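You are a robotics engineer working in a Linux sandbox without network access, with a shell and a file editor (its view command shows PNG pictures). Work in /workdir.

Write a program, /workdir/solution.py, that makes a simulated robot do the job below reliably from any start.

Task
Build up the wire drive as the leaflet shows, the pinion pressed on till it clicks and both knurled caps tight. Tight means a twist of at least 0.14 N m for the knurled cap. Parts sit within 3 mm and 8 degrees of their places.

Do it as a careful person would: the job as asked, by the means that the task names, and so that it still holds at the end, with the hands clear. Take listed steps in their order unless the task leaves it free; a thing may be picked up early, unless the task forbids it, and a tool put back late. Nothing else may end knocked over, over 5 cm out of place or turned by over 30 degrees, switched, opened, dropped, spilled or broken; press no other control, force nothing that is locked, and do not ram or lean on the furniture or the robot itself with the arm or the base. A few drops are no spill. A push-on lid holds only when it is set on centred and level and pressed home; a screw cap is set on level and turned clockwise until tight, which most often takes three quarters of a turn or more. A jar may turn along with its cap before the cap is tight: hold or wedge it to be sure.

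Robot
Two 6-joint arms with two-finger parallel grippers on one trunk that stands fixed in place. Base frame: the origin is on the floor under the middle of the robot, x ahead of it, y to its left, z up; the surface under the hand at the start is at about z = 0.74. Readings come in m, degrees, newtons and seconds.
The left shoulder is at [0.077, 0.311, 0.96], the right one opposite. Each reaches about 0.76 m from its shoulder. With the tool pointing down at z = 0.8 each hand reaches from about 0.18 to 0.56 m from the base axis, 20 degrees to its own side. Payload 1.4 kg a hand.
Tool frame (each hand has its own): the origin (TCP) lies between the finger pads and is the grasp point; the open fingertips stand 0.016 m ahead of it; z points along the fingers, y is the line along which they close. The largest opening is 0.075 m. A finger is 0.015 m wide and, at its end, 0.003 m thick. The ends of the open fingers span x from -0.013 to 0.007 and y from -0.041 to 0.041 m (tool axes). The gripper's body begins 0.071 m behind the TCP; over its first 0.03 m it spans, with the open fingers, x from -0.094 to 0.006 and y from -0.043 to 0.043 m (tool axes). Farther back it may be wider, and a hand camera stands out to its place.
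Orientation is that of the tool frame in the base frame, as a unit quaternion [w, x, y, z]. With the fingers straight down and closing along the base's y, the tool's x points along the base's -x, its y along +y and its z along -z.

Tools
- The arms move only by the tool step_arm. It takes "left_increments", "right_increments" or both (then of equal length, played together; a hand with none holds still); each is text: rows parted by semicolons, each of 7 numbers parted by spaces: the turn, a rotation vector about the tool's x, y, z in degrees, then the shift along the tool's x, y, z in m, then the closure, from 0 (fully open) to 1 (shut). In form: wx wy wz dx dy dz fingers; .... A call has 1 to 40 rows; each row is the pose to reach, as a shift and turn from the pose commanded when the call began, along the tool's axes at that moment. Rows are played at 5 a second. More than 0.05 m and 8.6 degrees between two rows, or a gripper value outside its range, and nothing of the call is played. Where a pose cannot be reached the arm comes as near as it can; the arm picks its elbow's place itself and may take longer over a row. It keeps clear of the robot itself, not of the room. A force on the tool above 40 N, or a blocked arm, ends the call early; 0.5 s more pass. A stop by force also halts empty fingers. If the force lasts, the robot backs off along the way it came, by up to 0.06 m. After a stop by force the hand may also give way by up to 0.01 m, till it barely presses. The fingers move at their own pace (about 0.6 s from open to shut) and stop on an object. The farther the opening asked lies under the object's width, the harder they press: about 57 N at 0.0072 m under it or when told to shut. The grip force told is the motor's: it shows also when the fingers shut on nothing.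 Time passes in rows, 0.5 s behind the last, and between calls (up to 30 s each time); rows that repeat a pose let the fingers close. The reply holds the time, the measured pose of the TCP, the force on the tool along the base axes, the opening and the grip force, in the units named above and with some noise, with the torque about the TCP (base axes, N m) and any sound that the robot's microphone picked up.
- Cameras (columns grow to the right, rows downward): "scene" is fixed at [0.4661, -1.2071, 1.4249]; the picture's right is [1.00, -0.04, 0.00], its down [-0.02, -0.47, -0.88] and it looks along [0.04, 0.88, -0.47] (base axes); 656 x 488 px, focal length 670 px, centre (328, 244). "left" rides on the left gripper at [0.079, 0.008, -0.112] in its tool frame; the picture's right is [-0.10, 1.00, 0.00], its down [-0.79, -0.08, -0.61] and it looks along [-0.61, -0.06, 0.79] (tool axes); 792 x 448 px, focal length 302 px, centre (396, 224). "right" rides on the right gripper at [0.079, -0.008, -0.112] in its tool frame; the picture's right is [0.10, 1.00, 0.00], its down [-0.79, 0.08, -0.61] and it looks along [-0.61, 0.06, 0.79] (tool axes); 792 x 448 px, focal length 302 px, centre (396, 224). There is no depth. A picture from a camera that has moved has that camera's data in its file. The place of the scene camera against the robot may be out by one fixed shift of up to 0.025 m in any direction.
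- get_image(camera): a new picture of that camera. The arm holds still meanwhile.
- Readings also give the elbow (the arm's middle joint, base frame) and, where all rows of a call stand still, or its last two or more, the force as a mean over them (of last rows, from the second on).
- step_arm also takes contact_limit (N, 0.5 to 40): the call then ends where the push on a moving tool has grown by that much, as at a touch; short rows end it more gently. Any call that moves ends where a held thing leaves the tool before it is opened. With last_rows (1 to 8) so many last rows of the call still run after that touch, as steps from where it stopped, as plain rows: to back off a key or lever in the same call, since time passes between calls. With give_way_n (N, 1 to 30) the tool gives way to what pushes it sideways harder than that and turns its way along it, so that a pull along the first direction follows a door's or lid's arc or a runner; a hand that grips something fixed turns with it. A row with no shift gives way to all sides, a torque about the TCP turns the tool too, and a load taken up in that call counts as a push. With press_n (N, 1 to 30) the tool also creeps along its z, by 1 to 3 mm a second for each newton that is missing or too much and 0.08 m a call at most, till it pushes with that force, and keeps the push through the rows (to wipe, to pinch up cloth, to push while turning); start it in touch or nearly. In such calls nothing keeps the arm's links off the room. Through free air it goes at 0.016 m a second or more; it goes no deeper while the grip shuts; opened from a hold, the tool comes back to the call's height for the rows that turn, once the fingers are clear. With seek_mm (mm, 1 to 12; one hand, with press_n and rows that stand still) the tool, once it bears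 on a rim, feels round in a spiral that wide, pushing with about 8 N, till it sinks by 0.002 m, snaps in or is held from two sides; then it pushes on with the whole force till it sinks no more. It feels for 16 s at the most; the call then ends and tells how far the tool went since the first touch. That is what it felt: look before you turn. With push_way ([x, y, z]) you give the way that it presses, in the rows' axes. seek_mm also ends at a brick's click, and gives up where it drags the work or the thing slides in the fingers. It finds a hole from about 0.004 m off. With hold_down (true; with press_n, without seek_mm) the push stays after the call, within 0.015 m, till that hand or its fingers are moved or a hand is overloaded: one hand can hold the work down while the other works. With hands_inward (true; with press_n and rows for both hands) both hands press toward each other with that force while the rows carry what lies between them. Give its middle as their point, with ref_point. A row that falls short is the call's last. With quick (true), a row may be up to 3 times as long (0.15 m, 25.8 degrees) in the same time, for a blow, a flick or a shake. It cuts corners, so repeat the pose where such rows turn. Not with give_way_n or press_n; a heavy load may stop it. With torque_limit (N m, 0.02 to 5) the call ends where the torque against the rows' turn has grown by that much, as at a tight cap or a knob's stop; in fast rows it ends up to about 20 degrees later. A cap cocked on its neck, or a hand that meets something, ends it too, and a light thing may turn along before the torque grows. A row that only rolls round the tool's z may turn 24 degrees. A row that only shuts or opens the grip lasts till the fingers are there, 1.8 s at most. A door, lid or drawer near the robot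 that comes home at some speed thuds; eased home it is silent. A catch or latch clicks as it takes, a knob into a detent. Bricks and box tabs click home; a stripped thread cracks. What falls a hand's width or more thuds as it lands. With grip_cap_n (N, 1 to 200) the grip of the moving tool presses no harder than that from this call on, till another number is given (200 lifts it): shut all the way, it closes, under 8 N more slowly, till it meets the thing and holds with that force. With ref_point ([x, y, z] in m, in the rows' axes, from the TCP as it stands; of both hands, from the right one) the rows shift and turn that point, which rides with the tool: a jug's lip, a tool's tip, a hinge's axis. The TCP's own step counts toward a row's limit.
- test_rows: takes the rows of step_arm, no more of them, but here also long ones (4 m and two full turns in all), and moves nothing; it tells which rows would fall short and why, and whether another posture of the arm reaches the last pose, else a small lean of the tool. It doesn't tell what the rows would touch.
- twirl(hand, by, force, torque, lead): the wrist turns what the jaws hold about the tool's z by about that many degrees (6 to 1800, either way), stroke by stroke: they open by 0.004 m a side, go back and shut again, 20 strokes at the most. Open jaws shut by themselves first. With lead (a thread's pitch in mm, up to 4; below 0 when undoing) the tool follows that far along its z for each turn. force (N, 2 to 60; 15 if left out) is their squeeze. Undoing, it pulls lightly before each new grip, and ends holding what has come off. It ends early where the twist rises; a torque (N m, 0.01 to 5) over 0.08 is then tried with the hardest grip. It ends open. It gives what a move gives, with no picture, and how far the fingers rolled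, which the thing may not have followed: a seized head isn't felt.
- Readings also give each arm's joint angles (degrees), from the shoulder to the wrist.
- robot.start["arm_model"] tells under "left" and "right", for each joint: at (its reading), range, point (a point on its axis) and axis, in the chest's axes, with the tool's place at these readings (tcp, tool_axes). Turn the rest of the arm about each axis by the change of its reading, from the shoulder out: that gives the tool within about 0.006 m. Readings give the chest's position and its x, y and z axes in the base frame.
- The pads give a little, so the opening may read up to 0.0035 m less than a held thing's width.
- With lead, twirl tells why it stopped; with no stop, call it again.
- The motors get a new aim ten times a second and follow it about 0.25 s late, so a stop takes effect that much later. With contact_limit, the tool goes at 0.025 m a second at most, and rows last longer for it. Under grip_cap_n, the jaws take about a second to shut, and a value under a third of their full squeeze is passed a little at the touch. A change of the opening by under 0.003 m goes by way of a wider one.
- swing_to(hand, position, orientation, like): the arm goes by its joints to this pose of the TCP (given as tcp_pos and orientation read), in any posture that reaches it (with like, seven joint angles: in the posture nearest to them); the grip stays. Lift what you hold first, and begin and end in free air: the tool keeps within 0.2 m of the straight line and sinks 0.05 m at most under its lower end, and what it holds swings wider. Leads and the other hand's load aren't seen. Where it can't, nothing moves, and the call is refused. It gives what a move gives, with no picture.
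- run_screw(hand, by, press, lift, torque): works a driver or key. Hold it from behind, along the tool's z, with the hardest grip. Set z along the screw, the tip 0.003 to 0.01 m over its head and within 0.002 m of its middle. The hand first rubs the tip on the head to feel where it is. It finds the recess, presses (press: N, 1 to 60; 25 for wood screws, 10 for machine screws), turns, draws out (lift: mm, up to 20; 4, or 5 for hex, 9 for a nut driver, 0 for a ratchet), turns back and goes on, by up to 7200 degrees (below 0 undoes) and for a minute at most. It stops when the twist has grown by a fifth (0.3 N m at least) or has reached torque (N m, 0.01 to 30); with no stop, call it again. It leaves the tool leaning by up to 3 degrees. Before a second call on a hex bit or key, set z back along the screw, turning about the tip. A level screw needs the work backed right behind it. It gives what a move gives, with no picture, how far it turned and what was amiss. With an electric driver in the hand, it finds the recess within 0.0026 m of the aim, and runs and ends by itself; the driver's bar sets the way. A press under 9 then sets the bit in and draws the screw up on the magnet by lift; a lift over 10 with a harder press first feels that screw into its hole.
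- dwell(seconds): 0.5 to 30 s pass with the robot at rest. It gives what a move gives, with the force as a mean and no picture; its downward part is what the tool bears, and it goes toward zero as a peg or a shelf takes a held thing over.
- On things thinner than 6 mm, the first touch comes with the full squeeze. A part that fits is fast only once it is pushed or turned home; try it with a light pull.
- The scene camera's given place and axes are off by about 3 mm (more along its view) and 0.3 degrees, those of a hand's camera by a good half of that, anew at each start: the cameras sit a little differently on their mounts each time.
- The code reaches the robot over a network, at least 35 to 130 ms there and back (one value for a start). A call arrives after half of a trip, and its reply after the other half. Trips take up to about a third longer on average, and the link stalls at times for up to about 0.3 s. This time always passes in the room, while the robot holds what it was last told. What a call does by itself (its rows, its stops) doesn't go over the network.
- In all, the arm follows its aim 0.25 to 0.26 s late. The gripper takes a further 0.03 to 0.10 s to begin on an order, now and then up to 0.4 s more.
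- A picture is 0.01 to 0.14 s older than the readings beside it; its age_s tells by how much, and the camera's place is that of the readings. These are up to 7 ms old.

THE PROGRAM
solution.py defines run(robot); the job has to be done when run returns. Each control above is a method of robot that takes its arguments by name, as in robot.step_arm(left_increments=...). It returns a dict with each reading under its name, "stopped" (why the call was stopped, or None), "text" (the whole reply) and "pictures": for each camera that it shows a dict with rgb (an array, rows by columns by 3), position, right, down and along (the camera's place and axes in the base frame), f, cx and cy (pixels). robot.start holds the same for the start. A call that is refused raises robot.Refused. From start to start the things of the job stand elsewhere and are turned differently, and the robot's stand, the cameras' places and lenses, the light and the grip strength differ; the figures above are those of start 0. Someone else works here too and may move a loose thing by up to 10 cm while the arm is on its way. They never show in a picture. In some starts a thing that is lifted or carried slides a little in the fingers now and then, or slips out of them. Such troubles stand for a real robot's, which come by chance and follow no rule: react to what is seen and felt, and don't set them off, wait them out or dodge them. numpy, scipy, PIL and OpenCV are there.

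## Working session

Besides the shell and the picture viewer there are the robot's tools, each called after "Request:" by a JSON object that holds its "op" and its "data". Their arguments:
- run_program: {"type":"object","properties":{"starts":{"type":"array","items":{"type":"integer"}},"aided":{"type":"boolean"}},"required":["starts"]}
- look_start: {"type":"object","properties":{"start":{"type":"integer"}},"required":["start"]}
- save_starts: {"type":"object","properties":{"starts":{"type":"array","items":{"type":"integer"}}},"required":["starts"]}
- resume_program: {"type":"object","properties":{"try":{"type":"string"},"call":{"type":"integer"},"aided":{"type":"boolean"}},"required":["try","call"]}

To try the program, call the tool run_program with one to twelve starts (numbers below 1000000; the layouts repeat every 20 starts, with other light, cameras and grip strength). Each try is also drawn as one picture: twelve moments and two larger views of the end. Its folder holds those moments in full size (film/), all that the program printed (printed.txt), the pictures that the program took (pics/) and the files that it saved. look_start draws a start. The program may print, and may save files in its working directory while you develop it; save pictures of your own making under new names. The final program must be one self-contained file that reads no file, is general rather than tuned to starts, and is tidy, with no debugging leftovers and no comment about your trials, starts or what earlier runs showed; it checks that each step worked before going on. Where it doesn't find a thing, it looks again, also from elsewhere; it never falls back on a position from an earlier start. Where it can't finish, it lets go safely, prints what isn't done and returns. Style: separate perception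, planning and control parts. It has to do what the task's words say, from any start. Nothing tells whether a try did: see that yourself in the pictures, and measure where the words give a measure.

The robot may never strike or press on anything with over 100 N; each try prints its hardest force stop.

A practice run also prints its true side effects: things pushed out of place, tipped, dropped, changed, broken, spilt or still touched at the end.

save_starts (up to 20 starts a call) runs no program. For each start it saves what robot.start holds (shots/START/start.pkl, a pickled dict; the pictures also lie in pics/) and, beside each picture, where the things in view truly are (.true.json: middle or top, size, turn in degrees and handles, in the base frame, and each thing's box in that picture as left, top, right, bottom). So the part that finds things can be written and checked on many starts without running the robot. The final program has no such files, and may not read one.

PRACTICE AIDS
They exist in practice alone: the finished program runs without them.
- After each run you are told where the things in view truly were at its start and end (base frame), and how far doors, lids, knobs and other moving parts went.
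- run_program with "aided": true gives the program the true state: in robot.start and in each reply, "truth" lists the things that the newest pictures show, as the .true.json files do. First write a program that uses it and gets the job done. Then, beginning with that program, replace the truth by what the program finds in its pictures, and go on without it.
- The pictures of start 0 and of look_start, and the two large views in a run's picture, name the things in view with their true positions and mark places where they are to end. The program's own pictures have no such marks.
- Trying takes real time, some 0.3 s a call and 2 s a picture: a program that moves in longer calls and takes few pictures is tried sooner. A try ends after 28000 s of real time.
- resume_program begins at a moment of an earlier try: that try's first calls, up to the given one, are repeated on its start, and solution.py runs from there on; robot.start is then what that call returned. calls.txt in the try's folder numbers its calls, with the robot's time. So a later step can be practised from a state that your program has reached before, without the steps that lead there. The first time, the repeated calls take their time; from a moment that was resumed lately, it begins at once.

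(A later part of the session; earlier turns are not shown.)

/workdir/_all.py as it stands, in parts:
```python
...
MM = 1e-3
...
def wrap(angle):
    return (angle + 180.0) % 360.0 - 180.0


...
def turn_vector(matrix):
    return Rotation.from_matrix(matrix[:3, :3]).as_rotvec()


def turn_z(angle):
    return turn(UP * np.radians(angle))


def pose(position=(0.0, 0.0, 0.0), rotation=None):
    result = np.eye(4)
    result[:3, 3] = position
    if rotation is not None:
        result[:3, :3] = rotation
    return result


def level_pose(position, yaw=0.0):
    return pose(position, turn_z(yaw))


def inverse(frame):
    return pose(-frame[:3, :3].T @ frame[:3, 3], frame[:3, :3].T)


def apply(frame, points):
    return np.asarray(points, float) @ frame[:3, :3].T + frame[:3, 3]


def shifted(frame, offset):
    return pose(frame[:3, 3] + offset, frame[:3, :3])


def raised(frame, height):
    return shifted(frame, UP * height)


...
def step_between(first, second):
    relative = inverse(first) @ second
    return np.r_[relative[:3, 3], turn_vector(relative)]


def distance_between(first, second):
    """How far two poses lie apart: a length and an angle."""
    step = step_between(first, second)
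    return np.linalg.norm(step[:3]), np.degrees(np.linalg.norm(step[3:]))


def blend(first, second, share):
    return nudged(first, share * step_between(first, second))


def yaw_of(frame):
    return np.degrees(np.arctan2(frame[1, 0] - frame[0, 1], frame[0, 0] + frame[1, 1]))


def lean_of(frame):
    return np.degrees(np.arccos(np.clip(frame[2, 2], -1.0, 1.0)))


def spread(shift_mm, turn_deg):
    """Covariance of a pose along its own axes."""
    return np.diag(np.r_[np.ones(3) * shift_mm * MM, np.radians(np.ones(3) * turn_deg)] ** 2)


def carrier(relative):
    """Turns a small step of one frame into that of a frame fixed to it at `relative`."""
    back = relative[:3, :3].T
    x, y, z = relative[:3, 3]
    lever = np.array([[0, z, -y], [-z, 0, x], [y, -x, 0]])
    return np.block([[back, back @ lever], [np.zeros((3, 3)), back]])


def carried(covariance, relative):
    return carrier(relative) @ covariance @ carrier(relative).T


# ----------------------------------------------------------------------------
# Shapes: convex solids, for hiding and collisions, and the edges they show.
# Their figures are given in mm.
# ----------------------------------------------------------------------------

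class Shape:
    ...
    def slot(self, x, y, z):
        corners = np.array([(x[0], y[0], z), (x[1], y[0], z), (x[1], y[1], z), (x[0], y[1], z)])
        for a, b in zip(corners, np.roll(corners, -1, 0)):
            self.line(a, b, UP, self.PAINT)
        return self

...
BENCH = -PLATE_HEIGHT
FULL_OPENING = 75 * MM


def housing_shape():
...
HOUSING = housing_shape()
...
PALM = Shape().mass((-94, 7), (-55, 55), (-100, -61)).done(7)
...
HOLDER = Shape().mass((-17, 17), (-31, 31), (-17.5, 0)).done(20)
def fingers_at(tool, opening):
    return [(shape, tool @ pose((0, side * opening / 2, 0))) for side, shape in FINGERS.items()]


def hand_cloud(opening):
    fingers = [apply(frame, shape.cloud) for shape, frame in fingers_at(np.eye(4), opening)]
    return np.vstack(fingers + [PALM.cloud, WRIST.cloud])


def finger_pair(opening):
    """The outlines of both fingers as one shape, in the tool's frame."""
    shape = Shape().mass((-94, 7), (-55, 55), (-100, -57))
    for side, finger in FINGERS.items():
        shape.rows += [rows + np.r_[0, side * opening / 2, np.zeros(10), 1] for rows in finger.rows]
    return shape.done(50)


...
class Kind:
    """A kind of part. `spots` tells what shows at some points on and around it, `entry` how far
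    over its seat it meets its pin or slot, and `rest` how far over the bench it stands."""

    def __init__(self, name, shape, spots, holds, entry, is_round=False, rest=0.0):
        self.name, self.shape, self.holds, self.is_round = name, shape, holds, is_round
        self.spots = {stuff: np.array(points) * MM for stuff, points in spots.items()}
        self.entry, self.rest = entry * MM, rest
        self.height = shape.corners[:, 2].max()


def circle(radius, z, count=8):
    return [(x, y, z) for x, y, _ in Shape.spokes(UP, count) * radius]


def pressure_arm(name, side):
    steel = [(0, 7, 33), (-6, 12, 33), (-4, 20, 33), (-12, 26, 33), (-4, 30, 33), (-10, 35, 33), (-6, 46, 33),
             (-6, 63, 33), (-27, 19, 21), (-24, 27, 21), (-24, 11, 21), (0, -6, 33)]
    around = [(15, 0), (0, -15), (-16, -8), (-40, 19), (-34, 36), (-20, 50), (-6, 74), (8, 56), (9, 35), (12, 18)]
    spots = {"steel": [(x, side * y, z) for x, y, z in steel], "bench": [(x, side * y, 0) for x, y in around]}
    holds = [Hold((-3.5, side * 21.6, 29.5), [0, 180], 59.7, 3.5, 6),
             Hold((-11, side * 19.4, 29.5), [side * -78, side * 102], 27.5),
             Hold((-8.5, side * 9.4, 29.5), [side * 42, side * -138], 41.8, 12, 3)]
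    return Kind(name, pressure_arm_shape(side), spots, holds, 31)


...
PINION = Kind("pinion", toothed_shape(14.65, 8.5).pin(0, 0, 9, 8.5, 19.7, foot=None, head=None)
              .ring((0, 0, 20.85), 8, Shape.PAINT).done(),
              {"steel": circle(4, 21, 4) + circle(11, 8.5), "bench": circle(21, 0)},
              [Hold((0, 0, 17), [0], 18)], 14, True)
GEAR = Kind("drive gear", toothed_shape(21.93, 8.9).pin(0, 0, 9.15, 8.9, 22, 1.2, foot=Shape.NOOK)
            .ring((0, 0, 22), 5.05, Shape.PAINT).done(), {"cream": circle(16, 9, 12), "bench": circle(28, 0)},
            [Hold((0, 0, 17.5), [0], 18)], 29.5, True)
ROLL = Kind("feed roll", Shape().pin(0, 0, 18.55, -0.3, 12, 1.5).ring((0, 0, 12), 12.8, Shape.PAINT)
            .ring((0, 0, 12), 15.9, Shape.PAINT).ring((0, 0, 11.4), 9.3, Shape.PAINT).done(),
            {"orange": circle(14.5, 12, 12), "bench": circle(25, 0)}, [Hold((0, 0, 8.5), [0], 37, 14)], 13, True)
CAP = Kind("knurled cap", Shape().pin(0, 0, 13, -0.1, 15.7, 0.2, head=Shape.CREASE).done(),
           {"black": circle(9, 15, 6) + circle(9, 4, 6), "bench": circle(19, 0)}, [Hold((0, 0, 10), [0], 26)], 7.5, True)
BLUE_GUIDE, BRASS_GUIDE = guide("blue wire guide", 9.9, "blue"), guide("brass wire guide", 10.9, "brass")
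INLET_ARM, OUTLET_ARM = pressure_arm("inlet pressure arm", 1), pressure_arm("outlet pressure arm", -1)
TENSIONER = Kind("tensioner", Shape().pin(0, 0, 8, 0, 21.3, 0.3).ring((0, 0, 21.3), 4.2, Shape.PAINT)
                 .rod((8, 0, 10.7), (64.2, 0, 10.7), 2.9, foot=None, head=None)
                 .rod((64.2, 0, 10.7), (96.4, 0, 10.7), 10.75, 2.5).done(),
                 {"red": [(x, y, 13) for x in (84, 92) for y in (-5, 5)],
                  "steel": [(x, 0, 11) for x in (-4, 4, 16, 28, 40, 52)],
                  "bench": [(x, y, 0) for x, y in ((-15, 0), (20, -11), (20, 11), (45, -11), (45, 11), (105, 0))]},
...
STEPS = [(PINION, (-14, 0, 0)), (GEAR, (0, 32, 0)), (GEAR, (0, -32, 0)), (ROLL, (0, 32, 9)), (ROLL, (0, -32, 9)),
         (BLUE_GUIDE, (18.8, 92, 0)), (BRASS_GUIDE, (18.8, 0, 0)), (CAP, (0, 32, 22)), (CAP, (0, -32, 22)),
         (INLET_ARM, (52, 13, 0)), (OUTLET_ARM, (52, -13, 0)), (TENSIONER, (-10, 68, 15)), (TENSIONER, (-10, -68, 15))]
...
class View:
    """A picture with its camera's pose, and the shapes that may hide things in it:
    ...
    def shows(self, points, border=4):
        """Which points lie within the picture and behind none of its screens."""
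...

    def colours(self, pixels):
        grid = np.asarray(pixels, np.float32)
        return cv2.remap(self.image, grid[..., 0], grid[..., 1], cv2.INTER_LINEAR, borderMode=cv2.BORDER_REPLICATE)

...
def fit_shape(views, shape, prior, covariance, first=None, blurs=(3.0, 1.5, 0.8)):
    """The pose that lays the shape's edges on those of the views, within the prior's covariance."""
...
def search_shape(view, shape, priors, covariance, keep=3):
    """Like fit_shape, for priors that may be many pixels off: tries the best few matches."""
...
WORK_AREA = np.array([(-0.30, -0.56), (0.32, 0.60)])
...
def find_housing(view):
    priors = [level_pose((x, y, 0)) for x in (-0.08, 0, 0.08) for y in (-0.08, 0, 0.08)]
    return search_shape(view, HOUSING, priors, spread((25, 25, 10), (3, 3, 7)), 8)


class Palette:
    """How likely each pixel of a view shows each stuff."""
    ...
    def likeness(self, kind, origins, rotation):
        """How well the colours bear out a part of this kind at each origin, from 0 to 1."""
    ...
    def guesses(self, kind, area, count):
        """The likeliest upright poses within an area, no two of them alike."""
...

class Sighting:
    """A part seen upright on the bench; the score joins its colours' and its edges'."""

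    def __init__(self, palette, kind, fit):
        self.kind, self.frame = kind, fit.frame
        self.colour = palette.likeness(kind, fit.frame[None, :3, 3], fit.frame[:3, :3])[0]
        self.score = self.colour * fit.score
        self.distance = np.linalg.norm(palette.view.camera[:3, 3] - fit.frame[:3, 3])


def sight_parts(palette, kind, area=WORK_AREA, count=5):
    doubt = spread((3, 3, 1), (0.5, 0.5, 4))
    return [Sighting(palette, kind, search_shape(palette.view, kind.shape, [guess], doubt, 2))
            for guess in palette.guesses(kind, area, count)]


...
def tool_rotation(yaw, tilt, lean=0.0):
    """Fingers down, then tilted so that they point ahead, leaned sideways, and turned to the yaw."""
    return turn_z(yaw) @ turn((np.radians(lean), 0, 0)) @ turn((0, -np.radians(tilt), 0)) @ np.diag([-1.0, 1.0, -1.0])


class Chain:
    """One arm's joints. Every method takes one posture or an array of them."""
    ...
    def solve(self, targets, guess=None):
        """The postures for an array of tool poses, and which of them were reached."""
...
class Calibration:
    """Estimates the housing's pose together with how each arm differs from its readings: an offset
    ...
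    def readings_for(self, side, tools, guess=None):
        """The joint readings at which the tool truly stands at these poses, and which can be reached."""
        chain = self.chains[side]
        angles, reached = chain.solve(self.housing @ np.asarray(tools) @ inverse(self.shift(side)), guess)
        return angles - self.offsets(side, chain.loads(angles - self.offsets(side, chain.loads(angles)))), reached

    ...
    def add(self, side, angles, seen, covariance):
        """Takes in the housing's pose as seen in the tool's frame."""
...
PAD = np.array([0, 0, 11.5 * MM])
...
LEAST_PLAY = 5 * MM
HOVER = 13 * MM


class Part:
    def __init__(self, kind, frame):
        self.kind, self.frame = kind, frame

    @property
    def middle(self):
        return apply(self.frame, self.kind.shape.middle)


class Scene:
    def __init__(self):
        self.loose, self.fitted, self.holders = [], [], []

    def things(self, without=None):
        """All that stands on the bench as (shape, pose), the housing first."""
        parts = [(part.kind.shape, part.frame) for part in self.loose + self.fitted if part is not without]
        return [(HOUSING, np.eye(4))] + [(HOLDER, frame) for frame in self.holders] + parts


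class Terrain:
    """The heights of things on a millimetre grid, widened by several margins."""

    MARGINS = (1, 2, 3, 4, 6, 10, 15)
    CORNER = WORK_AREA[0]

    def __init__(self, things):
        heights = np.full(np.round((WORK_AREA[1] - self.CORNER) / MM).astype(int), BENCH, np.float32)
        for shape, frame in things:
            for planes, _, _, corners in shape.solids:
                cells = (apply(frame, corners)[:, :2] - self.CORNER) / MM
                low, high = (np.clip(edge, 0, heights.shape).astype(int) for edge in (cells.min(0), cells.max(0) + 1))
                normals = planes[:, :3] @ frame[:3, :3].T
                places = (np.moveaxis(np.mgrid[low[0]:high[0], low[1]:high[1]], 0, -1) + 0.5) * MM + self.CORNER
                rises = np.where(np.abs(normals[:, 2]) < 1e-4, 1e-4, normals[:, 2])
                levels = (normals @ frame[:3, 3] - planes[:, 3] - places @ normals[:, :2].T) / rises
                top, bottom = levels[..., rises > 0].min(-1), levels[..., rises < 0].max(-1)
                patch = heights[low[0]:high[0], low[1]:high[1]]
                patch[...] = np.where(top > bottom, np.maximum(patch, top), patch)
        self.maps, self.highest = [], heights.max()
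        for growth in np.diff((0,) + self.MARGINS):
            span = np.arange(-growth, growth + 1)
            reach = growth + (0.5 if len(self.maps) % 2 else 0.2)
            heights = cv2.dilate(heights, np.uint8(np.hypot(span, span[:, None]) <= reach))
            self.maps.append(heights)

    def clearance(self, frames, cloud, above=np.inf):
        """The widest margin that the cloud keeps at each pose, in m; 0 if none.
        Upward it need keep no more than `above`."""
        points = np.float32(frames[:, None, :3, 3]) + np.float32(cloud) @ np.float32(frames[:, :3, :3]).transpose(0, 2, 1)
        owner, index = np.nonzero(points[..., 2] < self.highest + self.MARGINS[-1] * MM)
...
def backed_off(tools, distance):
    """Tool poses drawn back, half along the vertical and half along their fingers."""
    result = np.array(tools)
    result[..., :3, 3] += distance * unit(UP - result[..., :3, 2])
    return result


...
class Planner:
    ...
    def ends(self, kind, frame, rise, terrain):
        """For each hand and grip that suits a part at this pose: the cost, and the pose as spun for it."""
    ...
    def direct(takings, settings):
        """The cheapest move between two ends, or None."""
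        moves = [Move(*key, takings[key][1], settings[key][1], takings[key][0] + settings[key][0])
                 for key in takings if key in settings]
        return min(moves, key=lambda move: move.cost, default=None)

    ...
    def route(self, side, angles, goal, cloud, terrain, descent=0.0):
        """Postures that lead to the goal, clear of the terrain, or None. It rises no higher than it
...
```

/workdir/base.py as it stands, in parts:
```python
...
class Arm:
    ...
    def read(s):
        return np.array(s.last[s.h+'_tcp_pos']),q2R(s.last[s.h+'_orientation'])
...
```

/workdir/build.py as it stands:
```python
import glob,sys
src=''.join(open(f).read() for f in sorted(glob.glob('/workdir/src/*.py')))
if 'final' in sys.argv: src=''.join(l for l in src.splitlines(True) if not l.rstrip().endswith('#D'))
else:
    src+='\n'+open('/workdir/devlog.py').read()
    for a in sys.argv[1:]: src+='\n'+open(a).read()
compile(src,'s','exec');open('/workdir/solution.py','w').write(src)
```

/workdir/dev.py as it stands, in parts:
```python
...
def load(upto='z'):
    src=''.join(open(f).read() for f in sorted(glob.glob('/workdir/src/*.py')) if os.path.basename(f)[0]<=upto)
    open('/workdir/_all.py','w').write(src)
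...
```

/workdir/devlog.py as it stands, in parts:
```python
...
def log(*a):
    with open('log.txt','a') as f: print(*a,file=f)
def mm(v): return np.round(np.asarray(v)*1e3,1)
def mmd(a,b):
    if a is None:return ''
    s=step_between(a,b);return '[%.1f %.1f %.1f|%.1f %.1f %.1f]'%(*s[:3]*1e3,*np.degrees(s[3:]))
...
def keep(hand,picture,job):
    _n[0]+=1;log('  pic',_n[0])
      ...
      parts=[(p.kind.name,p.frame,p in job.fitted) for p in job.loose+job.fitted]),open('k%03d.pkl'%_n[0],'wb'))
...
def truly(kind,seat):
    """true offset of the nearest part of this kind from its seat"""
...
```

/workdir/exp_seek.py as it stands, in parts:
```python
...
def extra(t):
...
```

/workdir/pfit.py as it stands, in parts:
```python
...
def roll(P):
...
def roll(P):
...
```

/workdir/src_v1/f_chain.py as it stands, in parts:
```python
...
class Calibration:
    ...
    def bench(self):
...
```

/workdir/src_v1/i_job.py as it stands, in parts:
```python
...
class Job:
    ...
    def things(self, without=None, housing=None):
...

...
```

```bash
cd /workdir; cat > src/h_hand.py <<'E'
# ----------------------------------------------------------------------------
# Control: the arms with their grippers and cameras
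# ----------------------------------------------------------------------------

class Trouble(Exception):
    """Something did not go as planned."""


def camera_pose(picture):
    axes = np.transpose([picture["right"], picture["down"], picture["along"]])
    return pose(picture["position"], Rotation.from_matrix(axes).as_matrix())


class Hand:
    """`reading` and `command` are the tool's poses as the robot has them; `tool` is its true pose in
    the housing's frame, with the `correction` from the last picture. `held` is the pose of the
    `load` in the tool's frame."""

    ROW_TURN, MOST_ROWS = 7.5, 40
    REST_ERROR = 0.6 * MM

    def __init__(self, robot, side, calibration):
        self.robot, self.side, self.calibration = robot, side, calibration
        self.chain = calibration.chains[side]
        self.opening, self.load, self.hold, self.held = FULL_OPENING, None, None, None
        self.note(robot.start)
        self.command, self.drift, self.correction = self.reading, self.REST_ERROR ** 2, np.eye(4)
        picture = robot.start["pictures"][side]
        self.stated_mount = self.mount = inverse(self.reading) @ camera_pose(picture)
        self.fingers_found = False
        self.find_fingers(picture)

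    def note(self, reply):
        w, x, y, z = reply[self.side + "_orientation"]
        self.angles = np.radians(reply[self.side + "_joint angles"])[Chain.USED]
        self.note_pose(pose(reply[self.side + "_tcp_pos"], Rotation.from_quat([x, y, z, w]).as_matrix()))
        self.gap, self.force = reply[self.side + "_finger_gap"], np.array(reply[self.side + "_force"])
        self.torque = np.array(reply[self.side + "_wrist_torque"])
        self.stopped, self.text = reply["stopped"], reply["text"]

    def note_pose(self, reading):
        self.reading = reading
        self.angles = self.chain.solve([reading], self.angles)[0][0]

    @property
    def tool(self):
        return self.correction @ self.calibration.tools(self.side, self.angles)

    @property
    def load_frame(self):
        return self.tool @ self.held

    def burden(self):
        """What the hand holds, as a list of (shape, pose)."""
        return [(self.load.kind.shape, self.load_frame)] if self.load else []

    def cloud(self):
        carried_along = [apply(self.held, self.load.kind.shape.cloud)] if self.load else []
        return np.vstack([hand_cloud(max(self.gap, self.opening))] + carried_along)

    def find_fingers(self, picture):
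        """Corrects the camera's place on the gripper by where the fingers show in its picture."""
        doubt = carried(spread(1.5, 0.05), inverse(self.stated_mount))
        fit = search_shape(View(picture, self.stated_mount), finger_pair(self.gap), [np.eye(4)], doubt)
        log('fingers %.2f' % fit.score, mmd(np.eye(4), fit.frame)) #D
        if fit.score > 0.7:
            self.mount, self.fingers_found = inverse(fit.frame) @ self.stated_mount, True

    def photograph(self):
        picture = self.robot.get_image(camera=self.side)["pictures"][self.side]
        self.note_pose(camera_pose(picture) @ inverse(self.stated_mount))
        if not self.fingers_found and self.opening == FULL_OPENING:
            self.find_fingers(picture)
        return picture

    def view_of(self, picture, things=(), tool=None):
        """A picture of this hand's camera, with the hand and these (shape, pose) as its screens."""
        tool = self.tool if tool is None else tool
        screens = fingers_at(tool, self.gap) + [(PALM, tool)] + list(things)
        return View(picture, tool @ self.mount, [(shape, frame, 1.2 * MM) for shape, frame in screens])

    def play(self, readings, free=False, **options):
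        """Sends the arm through these poses, one a row, and tells whether it got to the end.
        `free` says that it ends up touching nothing."""
        closure = np.clip(1 - self.opening / FULL_OPENING, 0, 1)
        for first in range(0, len(readings), self.MOST_ROWS):
            batch = readings[first:first + self.MOST_ROWS]
            steps = [step_between(self.command, reading) for reading in batch]
            rows = ";".join(" ".join(f"{v:.5f}" for v in (*np.degrees(s[3:]), *s[:3], closure)) for s in steps)
            self.note(self.robot.step_arm(**{self.side + "_increments": rows}, **options))
            log('   ', self.side[0], 'rows', len(batch), options or '', 'miss', mm(self.reading[:3, 3] - batch[-1][:3, 3]), 'F', self.force, 'T', self.torque * 100, 'gap %.1f' % (self.gap * 1e3), extra(self)) #D
            self.track([self.command] + batch, free)
            if self.load and not self.opening and (self.gap < self.hold.width / 3 or "left the tool" in self.text):
                self.load = None
                raise Trouble("the part slipped out of the fingers")
            if self.stopped:
                return False
        return True

    def track(self, path, free):
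        """Keeps up with the commanded pose, which rows are steps from and which no reading tells."""
        if not self.stopped:
            self.command = path[-1]
            self.drift += (0.01 * distance_between(path[0], path[-1])[0]) ** 2 + (0.15 * MM) ** 2
            gain = free * self.drift / (self.drift + self.REST_ERROR ** 2)
            self.command, self.drift = blend(self.command, self.reading, gain), (1 - gain) * self.drift
        elif "row's line" in self.stopped:
            passed = [blend(a, b, share) for a, b in zip(path, path[1:]) for share in np.linspace(0, 1, 9)]
            self.command = min(passed, key=lambda frame: np.dot(distance_between(frame, self.reading), (1, MM)))
            self.drift += self.REST_ERROR ** 2
        else:
            self.command, self.drift = self.reading, self.REST_ERROR ** 2

    def follow(self, postures, pace=35 * MM):
        """Moves through free air along straight lines in joint space, easing in and out."""
        corners = np.vstack([self.angles, postures])
        fine = np.vstack([np.linspace(a, b, 20, endpoint=False) for a, b in zip(corners, corners[1:])] + [corners[-1]])
        tools = self.chain.tool(fine)
        moves = np.array([distance_between(a, b) for a, b in zip(tools, tools[1:])])
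        progress = np.r_[0, np.cumsum(np.maximum(moves[:, 0] / pace, moves[:, 1] / self.ROW_TURN))]
        lengths = np.r_[0.4, np.ones(int(np.ceil(progress[-1]))), 0.45, 0.15, 0.0]
        marks = np.cumsum(lengths) / lengths.sum() * progress[-1]
        rows = self.chain.tool(np.transpose([np.interp(marks, progress, joint) for joint in fine.T]))
        return self.play(list(rows), free=True)

    def line(self, *targets, pace=8 * MM, turn_pace=5.0, **options):
        """Moves the tool along straight lines through these true poses."""
        postures, reached = self.calibration.readings_for(self.side, inverse(self.correction) @ targets, self.angles)
        if not reached.all():
            raise Trouble("a pose is out of reach")
        corners, rows = [self.command] + list(self.chain.tool(postures)), []
        for start, end in zip(corners, corners[1:]):
            count = 1 + int(np.max(np.divide(distance_between(start, end), (pace, turn_pace))))
            rows += [blend(start, end, (k + 1) / count) for k in range(count)]
        return self.play(rows, **options)

    def carry(self, *frames, **options):
        """Moves the load along straight lines through these poses."""
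        return self.line(*(frame @ inverse(self.held) for frame in frames), **options)

    def relax(self):
        """Takes the strain out of the arm."""
        self.line(self.tool, pace=4 * MM)

    def set_opening(self, opening, **options):
        self.opening = opening
        self.play([self.command], **options)

    def heard(self, *sounds):
        return any(sound in line for line in self.text.splitlines() if line.startswith("heard") for sound in sounds)


class Rig:
    """Both hands. One works at a time, while the other waits out of its way."""

    PARKING = ((0.25, 0.46, 1.0), 20, 0)

    def __init__(self, robot):
        self.calibration = Calibration({side: Chain(robot.start, side) for side in ("right", "left")})
        self.hands = {side: Hand(robot, side, self.calibration) for side in self.calibration.chains}
        self.scene, self.planner, self.active = Scene(), Planner(self.calibration), None

    def terrain(self, without=None):
        return Terrain(self.scene.things(without))

    def station(self, hand, position, yaw, tilt, midline=0.0):
        """A pose that is given in the base frame for the left hand, and mirrored for the right."""
        x, y, z = position
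        if hand.side == "right":
            y, yaw = midline - y, -yaw
        return inverse(self.calibration.housing) @ pose((x, y, z), tool_rotation(yaw, tilt))

    def travel(self, hand, goal, descent=0.0):
        if self.active is not hand:
            self.park()
        self.active, hand.correction = hand, np.eye(4)
        postures = self.planner.route(hand.side, hand.angles, goal, hand.cloud(), self.terrain(), descent)
        if postures is None:
            raise Trouble("there is no free path")
        if not hand.follow(postures):
            raise Trouble("the arm met something on its way")

    def park(self):
        if self.active:
            self.travel(self.active, self.station(self.active, *self.PARKING))
        self.active = None


E
cat > src/i_look.py <<'E'
# ----------------------------------------------------------------------------
# Perception: looking with the hands' cameras, and keeping the scene up to date
# ----------------------------------------------------------------------------

class Surveyor:
    # Poses of the left hand in the base frame: position, yaw and tilt.
    LOOKOUTS = [((0.36, 0.10, 0.99), -15, 5), ((0.42, 0.01, 0.89), -35, 30), ((0.53, 0.13, 0.93), -70, 18),
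                ((0.50, 0.24, 0.96), 0, 22), ((0.36, 0.29, 0.98), 0, 0), ((0.52, 0.33, 0.87), -25, 35)]
    MIDLINE = -0.05

    def __init__(self, rig):
        self.rig, self.scene, self.calibration = rig, rig.scene, rig.calibration

    def observe(self, hand):
        """Takes a picture, and refines the calibration and the hand's pose by the housing in it."""
        picture, hand.correction = hand.photograph(), np.eye(4)
        view = hand.view_of(picture, self.scene.things()[1:] + hand.burden())
        if self.calibration.sightings:
            fit = search_shape(view, HOUSING, [np.eye(4)], 4 * self.calibration.doubt(hand.side, hand.angles), 4)
        else:
            fit = find_housing(view)
        log('  housing %.2f %d' % (fit.score, fit.count), mmd(np.eye(4), fit.frame)) #D
        if fit.score > 0.55 and fit.count > 60:
            seen = inverse(hand.tool) @ fit.frame
            self.calibration.add(hand.side, hand.angles, seen, fit.covariance)
            hand.correction = inverse(hand.tool @ seen)
        keep(hand, picture, self.scene) #D
        return picture

    def survey(self, hand):
        """Looks over this hand's half of the bench."""
        pictures = []
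        for lookout in self.LOOKOUTS:
            hand.opening = FULL_OPENING
            self.rig.travel(hand, self.rig.station(hand, *lookout, self.MIDLINE))
            pictures.append((self.observe(hand), hand.angles))
        if not self.calibration.sightings:
            raise Trouble("the housing was not found")
        for picture, angles in pictures:
            self.take_stock(hand, picture, self.calibration.tools(hand.side, angles))

    def take_stock(self, hand, picture, tool=None, area=WORK_AREA):
        """Enters the loose parts that a picture shows in the scene, and strikes out those that are gone."""
        palette = Palette(hand.view_of(picture, self.scene.fixtures(), tool))
        sightings = [sighting for kind in dict(STEPS) if self.scene.unfitted(kind)
                     for sighting in sight_parts(palette, kind, area)]
        for part in list(self.scene.loose):
            inside = np.all((part.middle[:2] > area[0] + 0.06) & (part.middle[:2] < area[1] - 0.06))
            if inside and not any(part.is_like(sighting) and sighting.score > 0.1 for sighting in sightings):
                view = hand.view_of(picture, self.scene.things(part), tool)
                if view.shows_well(part.kind.shape, part.frame):
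                    log('  gone', part.kind.name, mm(part.frame[:3, 3])) #D
                    self.scene.loose.remove(part)
        for sighting in sorted(sightings, key=lambda sighting: -sighting.score):
            self.scene.admit(sighting)

    def locate(self, hand, part, reach, look_around=False):
        """Measures a loose part's pose from close by; it is within `reach` mm and degrees of where it was."""
        picture = self.observe(hand)
        hand.correction = np.eye(4)
        if look_around:
            self.take_stock(hand, picture, area=part.middle[:2] + np.array([[-0.16], [0.16]]))
            if part not in self.scene.loose:
                raise Trouble("the part is no longer where it was")
        view = hand.view_of(picture, self.scene.things(part))
        prior = part.kind.settled(part.frame)
        fit = search_shape(view, part.kind.shape, [prior], resting_doubt(prior, reach))
        log('  locate %.2f %d' % (fit.score, fit.count), mmd(prior, fit.frame), truly(part.kind, fit.frame)) #D
        if fit.score < 0.4:
            self.scene.loose.remove(part)
            raise Trouble("the part is no longer where it was")
        part.frame = fit.frame

    def measure_load(self, hand):
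        """Finds how the load sits in the fingers, where it may have slid."""
        view = hand.view_of(self.observe(hand), self.scene.things()[1:])
        shape, prior = hand.load.kind.shape, hand.load_frame
        pinch = inverse(pose(PAD)) @ hand.held
        steady = fit_shape([view], shape, prior, carried(spread(0.6, (0.5, 0.7, 0.7)), pinch), blurs=(2, 1.2, 0.8))
        slid = search_shape(view, shape, [prior], carried(spread((4, 0.7, 4), (1, 8, 3)), pinch))
        fit = slid if slid.score > steady.score + 0.08 else steady
        log('  held %.2f %.2f %d' % (steady.score, slid.score, steady.count), mmd(prior, steady.frame), mmd(prior, slid.frame), 'SLID' * (fit is slid), truly(hand.load.kind, fit.frame)) #D
        hand.held = inverse(hand.tool) @ fit.frame

    def inspect(self, hand, kind, frame):
        """The fit of a part that should sit at this pose."""
        view = hand.view_of(self.observe(hand), self.scene.things())
        near = fit_shape([view], kind.shape, frame, spread(1, (0.7, 0.7, 3)))
        far = search_shape(view, kind.shape, [frame], spread(4, 6))
        fit = far if far.score > near.score + 0.08 else near
        log('  inspect %.2f %.2f %d' % (near.score, far.score, near.count), mmd(frame, near.frame), mmd(frame, far.frame), truly(kind, frame)) #D
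        return fit


E
cat > src/j_work.py <<'E'
# ----------------------------------------------------------------------------
# Control: picking parts up, setting them down and fitting them
# ----------------------------------------------------------------------------

class Fitter:
    LOOK_DISTANCE = 45 * MM
    # Where to aim, in mm from a seat, at each try to get a part onto it.
    AIMS = ((-0.5, 0), (-0.5, 0), (-2, 0), (1.2, 0), (-0.5, 1.6), (-0.5, -1.6), (-3, 0))

    def __init__(self, rig, surveyor):
        self.rig, self.surveyor, self.scene, self.planner = rig, surveyor, rig.scene, rig.planner

    def approach(self, part, move):
        """Brings the hand to where it sees the part closely, and looks."""
        hand, tool = self.rig.hands[move.side], move.source @ move.grip.tool
        hand.opening = self.planner.opening(tool, move.grip.hold, self.rig.terrain(part))
        self.rig.travel(hand, backed_off(tool, self.LOOK_DISTANCE))
        self.surveyor.locate(hand, part, 5, look_around=True)

    def pick(self, part, move):
        hand, kind, hold = self.rig.hands[move.side], part.kind, move.grip.hold

        def source():
            return kind.spun_like(kind.settled(part.frame, 0.5), move.source)

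        hand.opening = self.planner.opening(source() @ move.grip.tool, hold, self.rig.terrain(part))
        hand.line(backed_off(source() @ move.grip.tool, 22 * MM), free=True)
        self.surveyor.locate(hand, part, 2)
        target = source() @ move.grip.tool
        hand.line(backed_off(target, 14 * MM), target, pace=4 * MM, contact_limit=15)
        miss = distance_between(hand.tool, target)[0]
        log('  at grip', mmd(target, hand.tool)) #D
        if miss < 3.5 * MM:
            opening = hand.opening
            hand.set_opening(0.0)
            if abs(hand.gap + 1.3 * MM - hold.width) < 2.5 * MM:
                self.scene.loose.remove(part)
                hand.load, hand.hold, hand.held = part, hold, inverse(hand.tool) @ source()
                hand.held[1, 3] = inverse(move.grip.tool)[1, 3]
                self.surveyor.measure_load(hand)
                hand.line(raised(hand.tool, kind.rise_from(part.frame)), pace=5 * MM, free=True, contact_limit=25)
                return
            hand.set_opening(opening)
        self.withdraw(hand)
        raise Trouble("the fingers missed the part")

    def withdraw(self, hand):
        hand.line(backed_off(hand.tool, 8 * MM), backed_off(hand.tool, 32 * MM), pace=6 * MM, free=True)

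    def release(self, hand):
        """Lets go of the load and draws back. Returns where the load was left."""
        hand.relax()
        part, frame, hand.load = hand.load, hand.load_frame, None
        hand.set_opening(self.planner.opening(hand.tool, hand.hold, self.rig.terrain()))
        self.withdraw(hand)
        part.frame = frame
        return part

    def put_down(self, hand, frame):
        self.rig.travel(hand, raised(frame, HOVER) @ inverse(hand.held))
        self.surveyor.measure_load(hand)
        hand.correction = np.eye(4)
        hand.carry(raised(frame, 5 * MM), raised(frame, -3 * MM), pace=3 * MM, contact_limit=12)
        self.scene.loose.append(self.release(hand))

    def align(self, hand, aim):
        """Brings the load to just over its pin or slot."""
        entry = hand.load.kind.entry
        for _ in range(3):
            hand.carry(raised(aim, entry + 8 * MM), raised(aim, entry + 4 * MM), pace=3 * MM, free=True)
            self.surveyor.measure_load(hand)
            log('  aligned', mmd(aim, hand.load_frame)) #D
            if np.linalg.norm((hand.load_frame - aim)[:2, 3]) < 1.3 * MM and lean_of(hand.load_frame) < 2:
                return

    def enter(self, hand, seat):
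        """Gets the load onto its pin or into its slot, trying around the place if it lands on the rim."""
        kind = hand.load.kind
        self.rig.travel(hand, raised(seat, kind.entry + HOVER) @ inverse(hand.held))
        self.surveyor.measure_load(hand)
        for offset in self.AIMS:
            aim = shifted(seat, np.r_[offset, 0] * MM)
            self.align(hand, aim)
            hand.carry(raised(aim, kind.entry - 5.5 * MM), pace=2 * MM, contact_limit=14)
            self.surveyor.measure_load(hand)
            across, height = np.linalg.norm((hand.load_frame - seat)[:2, 3]), (hand.load_frame - seat)[2, 3]
            log('  entered', mmd(seat, hand.load_frame)) #D
            if across < 1.6 * MM and height < kind.entry - 1 * MM if kind is CAP else height < kind.entry - 2.5 * MM:
                return
            hand.line(raised(hand.tool, 6 * MM), pace=3 * MM, free=True)
        raise Trouble("the part does not go onto its seat")

    def press_home(self, hand, seat):
        """Presses harder step by step till the load clicks."""
        for depth in (2, 5, 8, 11, 14):
            hand.carry(raised(seat, -depth * MM), pace=2 * MM, contact_limit=30)
            if hand.heard("snap", "click"):
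                return
        raise Trouble("the pinion did not click home")

    def fit(self, hand, seat):
        kind = hand.load.kind
        self.enter(hand, seat @ level_pose((0, 0, 0), 3 * kind.swing))
        if kind is PINION:
            self.press_home(hand, seat)
        elif kind is CAP:
            self.tighten(hand, seat)
        else:
            low = raised(seat, -1.5 * MM)
            hand.carry(low @ level_pose((0, 0, 0), 3 * kind.swing), pace=3 * MM, contact_limit=15)
            if kind.swing:
                hand.carry(raised(seat, 0.5 * MM) @ level_pose((0, 0, 0), -kind.swing), turn_pace=1.5)
        log('  down', mmd(seat, hand.load_frame)) #D
        part = self.release(hand)
        fit = self.surveyor.inspect(hand, kind, seat)
        length, angle = distance_between(seat, fit.frame)
        part.frame = fit.frame
        if fit.score > 0.4 and length < 2.5 * MM and angle < 5:
            self.scene.fitted.append(part)
            return
        if fit.score > 0.4:
            self.scene.loose.append(part)
        raise Trouble("the part does not sit right")

    def tighten(self, hand, seat):
        raise SystemExit


E
git -C /workdir status >/dev/null 2>&1 || true
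rm src/i_job.py
cat > src/k_job.py <<'E'
# ----------------------------------------------------------------------------
# The job: survey the bench, then fetch and fit each part in the leaflet's order
# ----------------------------------------------------------------------------

class Job:
    MOST_ATTEMPTS = 8

    def __init__(self, robot):
        self.rig = Rig(robot)
        self.scene, self.planner = self.rig.scene, self.rig.planner
        self.surveyor = Surveyor(self.rig)
        self.fitter = Fitter(self.rig, self.surveyor)

    def survey(self):
        for hand in self.rig.hands.values():
            self.surveyor.survey(hand)
        for part in self.scene.loose: log('have', part.kind.name, '%.2f' % part.score, mm(part.frame[:3, 3]), round(yaw_of(part.frame)), truly(part.kind, part.frame)) #D

    def plan(self, parts, seat):
        """The cheapest move that brings one of these parts to the seat, or else nearer to that."""
        plans = []
        for part in parts:
            terrain, kind = self.rig.terrain(part), part.kind
            takings = self.planner.ends(kind, kind.settled(part.frame), kind.rise_from(part.frame), terrain)
            settings = self.planner.ends(kind, seat, kind.entry + HOVER, terrain)
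            plans.append((self.planner.direct(takings, settings), part))
        plans = [plan for plan in plans if plan[0]]
        if not plans:
            raise Trouble("no grip suits the part")
        return min(plans, key=lambda plan: plan[0].cost)

    def attempt(self, kind, seat):
        if not self.scene.loose_of(kind):
            self.survey()
        move, part = self.plan(self.scene.loose_of(kind), seat)
        log('STEP', kind.name, move.side, 'hold', kind.holds.index(move.grip.hold), move.grip.yaw, move.grip.tilt, 'yaws', round(yaw_of(move.source)), round(yaw_of(move.target)), 'cost', round(move.cost), clock()) #D
        self.fitter.approach(part, move)
        self.fitter.pick(part, move)
        self.fitter.fit(self.rig.hands[move.side], move.target)

    def do_step(self, kind, seat):
        for _ in range(self.MOST_ATTEMPTS):
            try:
                return self.attempt(kind, seat)
            except Trouble as trouble:
                log('TROUBLE', kind.name, trouble) #D
                if self.rig.active and self.rig.active.load:
                    raise
        raise Trouble("too many attempts")


def run(robot):
    job = Job(robot)
    job.survey()
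    for kind, position in STEPS:
        job.do_step(kind, pose(np.array(position) * MM))
    job.rig.park()
E
cat sdata.py; ls runs/009_start2 runs/009_start2/pics runs/013_start1 | head -80
```

```text
from dev import *
import json
np.set_printoptions(precision=2,suppress=True,linewidth=200)
KINDS=dict(pinion=PINION,gear=GEAR,roll=ROLL,cap=CAP,blue=BLUE_GUIDE,brass=BRASS_GUIDE,inlet=INLET_ARM,outlet=OUTLET_ARM,tensioner=TENSIONER)
HTRUE=pose((0.52,-0.05,0.808))
def true_frame(t):
    k=[v for n,v in KINDS.items() if n in t['name']][0]
    yaw=0 if k.is_round else t['yaw']+90
    off={INLET_ARM:(0.0122,-0.0292,0),OUTLET_ARM:(0.0122,0.0292,0),TENSIONER:(-0.0445,0,0)}.get(k,(0,0,0))
    return k,level_pose((*t['centre'][:2],0.74+k.rest),yaw)@pose(off)
def survey(d):
    C,out=pickle.load(open(d+'/survey.pkl','rb'));views=[];seen={}
    for o in out:
        T=C.tool(o['side'],o['angles'])[0]
        v=View(o['picture'],T@o['mount'],[(s,f,1.2*MM) for s,f in hand_at(T,o['gap'])[:3]]);v.side=o['side'];v.angles=o['angles'];views.append(v)
        seen.update({(t['name'],tuple(t['centre'])):t for t in o['truth'] if any(n in t['name'] for n in KINDS)})
    return C,views,[(k,C.housing@inverse(HTRUE)@f) for k,f in map(true_frame,seen.values())]
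DIRS=sorted(glob.glob('runs/00[89]_start*'))
runs/009_start2:
calls.txt
film
film.png
log.txt
pics
printed.txt
solution.py
survey.pkl

runs/009_start2/pics:
000_left.json
000_left.png
000_right.json
000_right.png
000_scene.json
000_scene.png
002_right.json
002_right.png
005_right.json
005_right.png
007_right.json
007_right.png
010_right.json
010_right.png
012_right.json
012_right.png
016_left.json
016_left.png
019_left.json
019_left.png
021_left.json
021_left.png
024_left.json
024_left.png
026_left.json
026_left.png

runs/013_start1:
calls.txt
film
film.png
fric.pkl
pics
printed.txt
solution.py
```

```bash
cd /workdir; python - <<'E'
import re
def sub(f,a,b,n=1):
    s=open(f).read();assert s.count(a)>=1,(f,a);open(f,'w').write(s.replace(a,b) if n==0 else s.replace(a,b,n))
sub('src/a_geometry.py','''def spread(shift_mm''','''def slid_to(frame, other):
    """The frame, slid and turned on the level to where the other is."""
    return pose(np.r_[other[:2, 3], frame[2, 3]], turn_z(yaw_of(other @ inverse(frame))) @ frame[:3, :3])


def spread(shift_mm''')
sub('src/a_geometry.py','''    return carrier(relative) @ covariance @ carrier(relative).T
''','''    return carrier(relative) @ covariance @ carrier(relative).T


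def resting_doubt(frame, reach):
    """Covariance of the pose of a thing that may have slid and turned by so many mm and degrees."""
    return carried(spread((reach, reach, 1), (0.4, 0.4, reach)), pose(rotation=frame[:3, :3]))
''')
sub('src/c_models.py','''    over its seat it meets its pin or slot, and `rest` how far over the bench it stands."""

    def __init__(self, name, shape, spots, holds, entry, is_round=False, rest=0.0):
        self.name, self.shape, self.holds, self.is_round = name, shape, holds, is_round
''','''    over its seat it meets its pin or slot, `rest` how far over the bench it stands, and `swing`
    which way it turns on its pin to clear the feed roll."""

    def __init__(self, name, shape, spots, holds, entry, is_round=False, rest=0.0, swing=0):
        self.name, self.shape, self.holds, self.is_round, self.swing = name, shape, holds, is_round, swing
''')
sub('src/c_models.py','''        self.height = shape.corners[:, 2].max()
''','''        self.height = shape.corners[:, 2].max()

    def spun_like(self, frame, other):
        """A round part's pose, turned about its own axis as the other pose is."""
        return frame @ level_pose((0, 0, 0), self.is_round * yaw_of(inverse(frame) @ other))
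''')
sub('src/c_models.py','spots, holds, 31)','spots, holds, 31, swing=-side)')
sub('src/d_fit.py','''    def colours(self''','''    def shows_well(self, shape, frame):
        points = apply(frame, shape.cloud)
        return np.linalg.norm(points[0] - self.camera[:3, 3]) < 0.36 and self.shows(points, 20).mean() > 0.9

    def colours(self''')
sub('src/e_find.py','''class Sighting:
    """A part seen upright on the bench; the score joins its colours' and its edges'."""

    def __init__(self, palette, kind, fit):
        self.kind, self.frame = kind, fit.frame
        self.colour = palette.likeness(kind, fit.frame[None, :3, 3], fit.frame[:3, :3])[0]
        self.score = self.colour * fit.score
        self.distance = np.linalg.norm(palette.view.camera[:3, 3] - fit.frame[:3, 3])


def sight_parts(palette, kind, area=WORK_AREA, count=5):
    doubt = spread((3, 3, 1), (0.5, 0.5, 4))
    return [Sighting(palette, kind, search_shape(palette.view, kind.shape, [guess], doubt, 2))
            for guess in palette.guesses(kind, area, count)]
''','''class Part:
    """A part, with how well the best picture bore it out and from how far that was taken."""

    def __init__(self, kind, frame, score=1.0, distance=0.0):
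        self.kind, self.frame, self.score, self.distance = kind, frame, score, distance

    @property
    def middle(self):
        return apply(self.frame, self.kind.shape.middle)

    @property
    def rise(self):
        """How far to lift it before it is carried off."""
        return HOVER + self.kind.entry * (self.middle[2] > BENCH + 22 * MM)

    def is_like(self, other):
        length, angle = distance_between(self.kind.spun_like(self.frame, other.frame), other.frame)
        return self.kind is other.kind and length < 12 * MM and angle < 20

    def meets(self, other):
        return self.kind.shape.meets(self.frame, other.kind.shape, other.frame)


def sight_parts(palette, kind, area=WORK_AREA, count=4):
    """What may be parts of this kind in a picture; each one's score joins its colours' and its edges'."""
    view, parts = palette.view, []
    for guess in palette.guesses(kind, area, count):
        fit = search_shape(view, kind.shape, [guess], resting_doubt(guess, 3), 2)
        score = fit.score * palette.likeness(kind, fit.frame[None, :3, 3], fit.frame[:3, :3])[0]
        parts.append(Part(kind, slid_to(guess, fit.frame), score, distance_between(view.camera, guess)[0]))
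    return parts
''')
s=open('src/g_plan.py').read()
a,b=s.index('class Part:'),s.index('class Terrain:')
s=s[:a]+'''class Scene:
    """What is believed to stand where."""

    def __init__(self):
        self.loose, self.fitted, self.holders = [], [], {}

    def loose_of(self, kind):
        return [part for part in self.loose if part.kind is kind]

    def unfitted(self, kind):
        return sum(step[0] is kind for step in STEPS) - sum(part.kind is kind for part in self.fitted)

    def fixtures(self):
        """The housing, first, with what is fitted to it, as (shape, pose)."""
        return [(HOUSING, np.eye(4))] + [(part.kind.shape, part.frame) for part in self.fitted]

    def things(self, without=None):
        holders = [(HOLDER, frame) for frame in self.holders.values()]
        return self.fixtures() + holders + [(part.kind.shape, part.frame) for part in self.loose if part is not without]

    def admit(self, new):
        """Takes in a sighting, unless it is faint or a better one stands against it."""
        kind = new.kind
        if new.score < 0.2 or any(kind.shape.meets(new.frame, *fixture) for fixture in self.fixtures()):
            return
        known = next((part for part in self.loose if part.is_like(new)), None)
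        if known:
            if new.score / new.distance > known.score / max(known.distance, 0.2):
                known.frame, known.distance = new.frame, new.distance
            known.score = max(known.score, new.score)
            new = known
        else:
            rivals = [part for part in self.loose if part.meets(new) or new.meets(part)]
            kin = [part for part in self.loose_of(kind) if part not in rivals]
            if len(kin) >= self.unfitted(kind) and new.score < 0.45:
                rivals.append(min(kin, key=lambda part: part.score))
            if any(part.score >= new.score for part in rivals):
                return
            log('  new', kind.name, '%.2f' % new.score, mm(new.frame[:3, 3]), round(yaw_of(new.frame)), [part.kind.name for part in rivals]) #D
            self.loose = [part for part in self.loose if part not in rivals] + [new]
        if kind.rest:
            new.frame = new.frame @ level_pose((0, 0, 0), 180 * (new.frame[0, 0] < 0))
            self.holders[kind] = new.frame


'''+s[b:]
s=s.replace("HOVER = 13 * MM\n","")
open('src/g_plan.py','w').write(s)
sub('src/c_models.py','FULL_OPENING = 75 * MM\n','FULL_OPENING = 75 * MM\nHOVER = 13 * MM\n')
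sub('src/i_look.py','''        prior = part.kind.settled(part.frame)
''','''        prior = part.frame
''')
sub('src/i_look.py','''        part.frame = fit.frame

''','''        part.frame = slid_to(prior, fit.frame)
        hand.correction = part.frame @ inverse(fit.frame)

''')
sub('src/j_work.py','''        hand, kind, hold = self.rig.hands[move.side], part.kind, move.grip.hold

        def source():
            return kind.spun_like(kind.settled(part.frame, 0.5), move.source)
''','''        hand, hold = self.rig.hands[move.side], move.grip.hold

        def source():
            return part.kind.spun_like(part.frame, move.source)
''')
sub('src/j_work.py','kind.rise_from(part.frame)','part.rise')
sub('src/k_job.py','kind.settled(part.frame), kind.rise_from(part.frame)','part.frame, part.rise')
E
cat > devlog.py <<'E'
import pickle,os,time,copy
_n=[0];_t0=time.process_time();_now=[0];_calls=[0]
np.set_printoptions(precision=1,suppress=True,linewidth=200)
def log(*a):
    with open('log.txt','a') as f: print(*a,file=f)
def clock(): return 'call %d t=%.0f cpu=%.0f'%(_calls[0],_now[0],time.process_time()-_t0)
def mm(v): return np.round(np.asarray(v)*1e3,1)
def mmd(a,b):
    if a is None:return ''
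    s=np.r_[b[:3,3]-a[:3,3],turn_vector(b@inverse(a))];return '[%.1f %.1f %.1f|%.1f %.1f %.1f]'%(*s[:3]*1e3,*np.degrees(s[3:]))
def extra(h):
    t=' ## '.join(l for l in h.text.split('\n') if "joints allow" not in l and not l.startswith(('time_s','left_','right_','chest','truth','stops so far')))
    return t.replace('the force on the tool changed by as much as was asked','LIMIT').replace('; the commanded pose now lies on the row\'s line, as far along as the tool got','')[:300]
_rig=[None]
def keep(hand,picture,scene):
    _n[0]+=1;log('  pic',_n[0],clock())
    st=dict(calibration=hand.calibration,loose=[(p.kind.name,p.frame,p.score) for p in scene.loose],fitted=[(p.kind.name,p.frame) for p in scene.fitted],holders={k.name:f for k,f in scene.holders.items()})
    pic={**picture,'rgb':cv2.imencode('.png',np.asarray(picture['rgb']))[1]}
    pickle.dump(dict(picture=pic,side=hand.side,tool=hand.tool,mount=hand.mount,gap=hand.gap,angles=hand.angles,held=hand.held,load=hand.load and hand.load.kind.name,truth=_truth[0],call=_calls[0],
      correction=hand.correction,opening=hand.opening,hold=hand.load and hand.load.kind.holds.index(hand.hold),cal={k:v for k,v in hand.calibration.__dict__.items() if k!='chains'},
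      **{k:v for k,v in st.items() if k!='calibration'}),open('k%03d.pkl'%_n[0],'wb'))
class Spy:
    def __init__(s,r):
        s.r=r;s.start=r.start;s.Refused=r.Refused;_truth[0]=r.start.get('truth');pickle.dump(dict(r.start),open('start.pkl','wb'))
    def __getattr__(s,n):
        def call(**k):
            out=getattr(s.r,n)(**k);_calls[0]+=1;_now[0]=out.get('time_s',_now[0])
            if out.get('truth') is not None and n=='get_image': _truth[0]=out['truth']
            return out
        return call
_truth=[None];_run=run
def run(robot):
    try: return _run(Spy(robot))
    except BaseException:
        import traceback;log(traceback.format_exc());print(traceback.format_exc()[-400:])
    finally: log('END',clock())
def truly(kind,frame):
    """true offset of the nearest part of this kind from the frame"""
    best=''
    key={'drive gear':'gear','inlet pressure arm':'inlet','outlet pressure arm':'outlet'}.get(kind.name,kind.name);d0=1
    half={PINION:10.3,GEAR:11,ROLL:6,CAP:8.3,BLUE_GUIDE:8.7,BRASS_GUIDE:8.7,INLET_ARM:16.3,OUTLET_ARM:16.3,TENSIONER:11}[kind]*MM
    for t in _truth[0] or ():
        if key in t['name']:
            yaw=0 if kind.is_round else wrap(t['yaw']+90)
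            off={INLET_ARM:(0.0122,-0.0292,0),OUTLET_ARM:(0.0122,0.0292,0),TENSIONER:(-0.0445,0,0)}.get(kind,(0,0,0))
            p=np.array(t['centre'])+turn_z(yaw)@off-(0.52,-0.05,0.808+half)-frame[:3,3]
            if np.linalg.norm(p[:2])<d0: d0=np.linalg.norm(p[:2]);best='TRUE %s yaw %.0f tilt %s'%(mm(p),wrap(t['yaw']+90),t.get('tilt'))
    return best
E
cat > fake.py <<'E'
"""a kinematic stand-in for the robot, replaying nothing: only for syntax-level checks"""
E
cat > t7.py <<'E'
from dev2 import *
import _all
_all.log=lambda *a:None;_all.mm=lambda v:np.round(np.asarray(v)*1e3,1);_all.mmd=lambda a,b:'';_all.keep=lambda *a:None
start=pickle.load(open('runs/007_start0/start.pkl','rb'))
class Rb: pass
r=Rb();r.start=start
t=time.time();job=Job(r);print(time.time()-t)
for h in job.rig.hands.values():
    for L in Surveyor.LOOKOUTS+[Rig.PARKING]:
        t=time.time();g=job.rig.station(h,*L,-0.05);T=job.rig.terrain();t1=time.time()
        p=job.planner.route(h.side,h.angles,g,h.cloud(),T);print(h.side,L,'%.2f %.2f'%(t1-t,time.time()-t1),None if p is None else mm(job.rig.calibration.tools(h.side,p)[:,2,3]) if 0 else np.round(job.rig.calibration.tools(h.side,p)[:,2,3]*1e3));h.angles=p[-1]
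E
export OMP_NUM_THREADS=1 OPENBLAS_NUM_THREADS=1; timeout 300 python t7.py
```

```text
0.4356420040130615
right ((0.36, 0.1, 0.99), -15, 5) 0.02 0.11 [191. 182. 182.]
right ((0.42, 0.01, 0.89), -35, 30) 0.04 0.10 [182.  82.  82.]
right ((0.53, 0.13, 0.93), -70, 18) 0.03 0.12 [ 82. 122. 122.]
right ((0.5, 0.24, 0.96), 0, 22) 0.03 0.13 [122. 152. 152.]
right ((0.36, 0.29, 0.98), 0, 0) 0.03 0.11 [152. 172. 172.]
right ((0.52, 0.33, 0.87), -25, 35) 0.04 0.15 [172.  62.  62.]
right ((0.25, 0.46, 1.0), 20, 0) 0.04 0.14 [ 62. 192. 192.]
left ((0.36, 0.1, 0.99), -15, 5) 0.04 0.11 [191. 182. 182.]
left ((0.42, 0.01, 0.89), -35, 30) 0.03 0.13 [182.  82.  82.]
left ((0.53, 0.13, 0.93), -70, 18) 0.04 0.17 [ 82. 122. 122.]
left ((0.5, 0.24, 0.96), 0, 22) 0.03 0.17 [122. 152. 152.]
left ((0.36, 0.29, 0.98), 0, 0) 0.04 0.13 [152. 172. 172.]
left ((0.52, 0.33, 0.87), -25, 35) 0.03 0.13 [172.  62.  62.]
left ((0.25, 0.46, 1.0), 20, 0) 0.04 0.14 [ 62. 192. 192.]
```

```bash
cd /workdir; rm fake.py; python build.py
```

```text
(no output)
```

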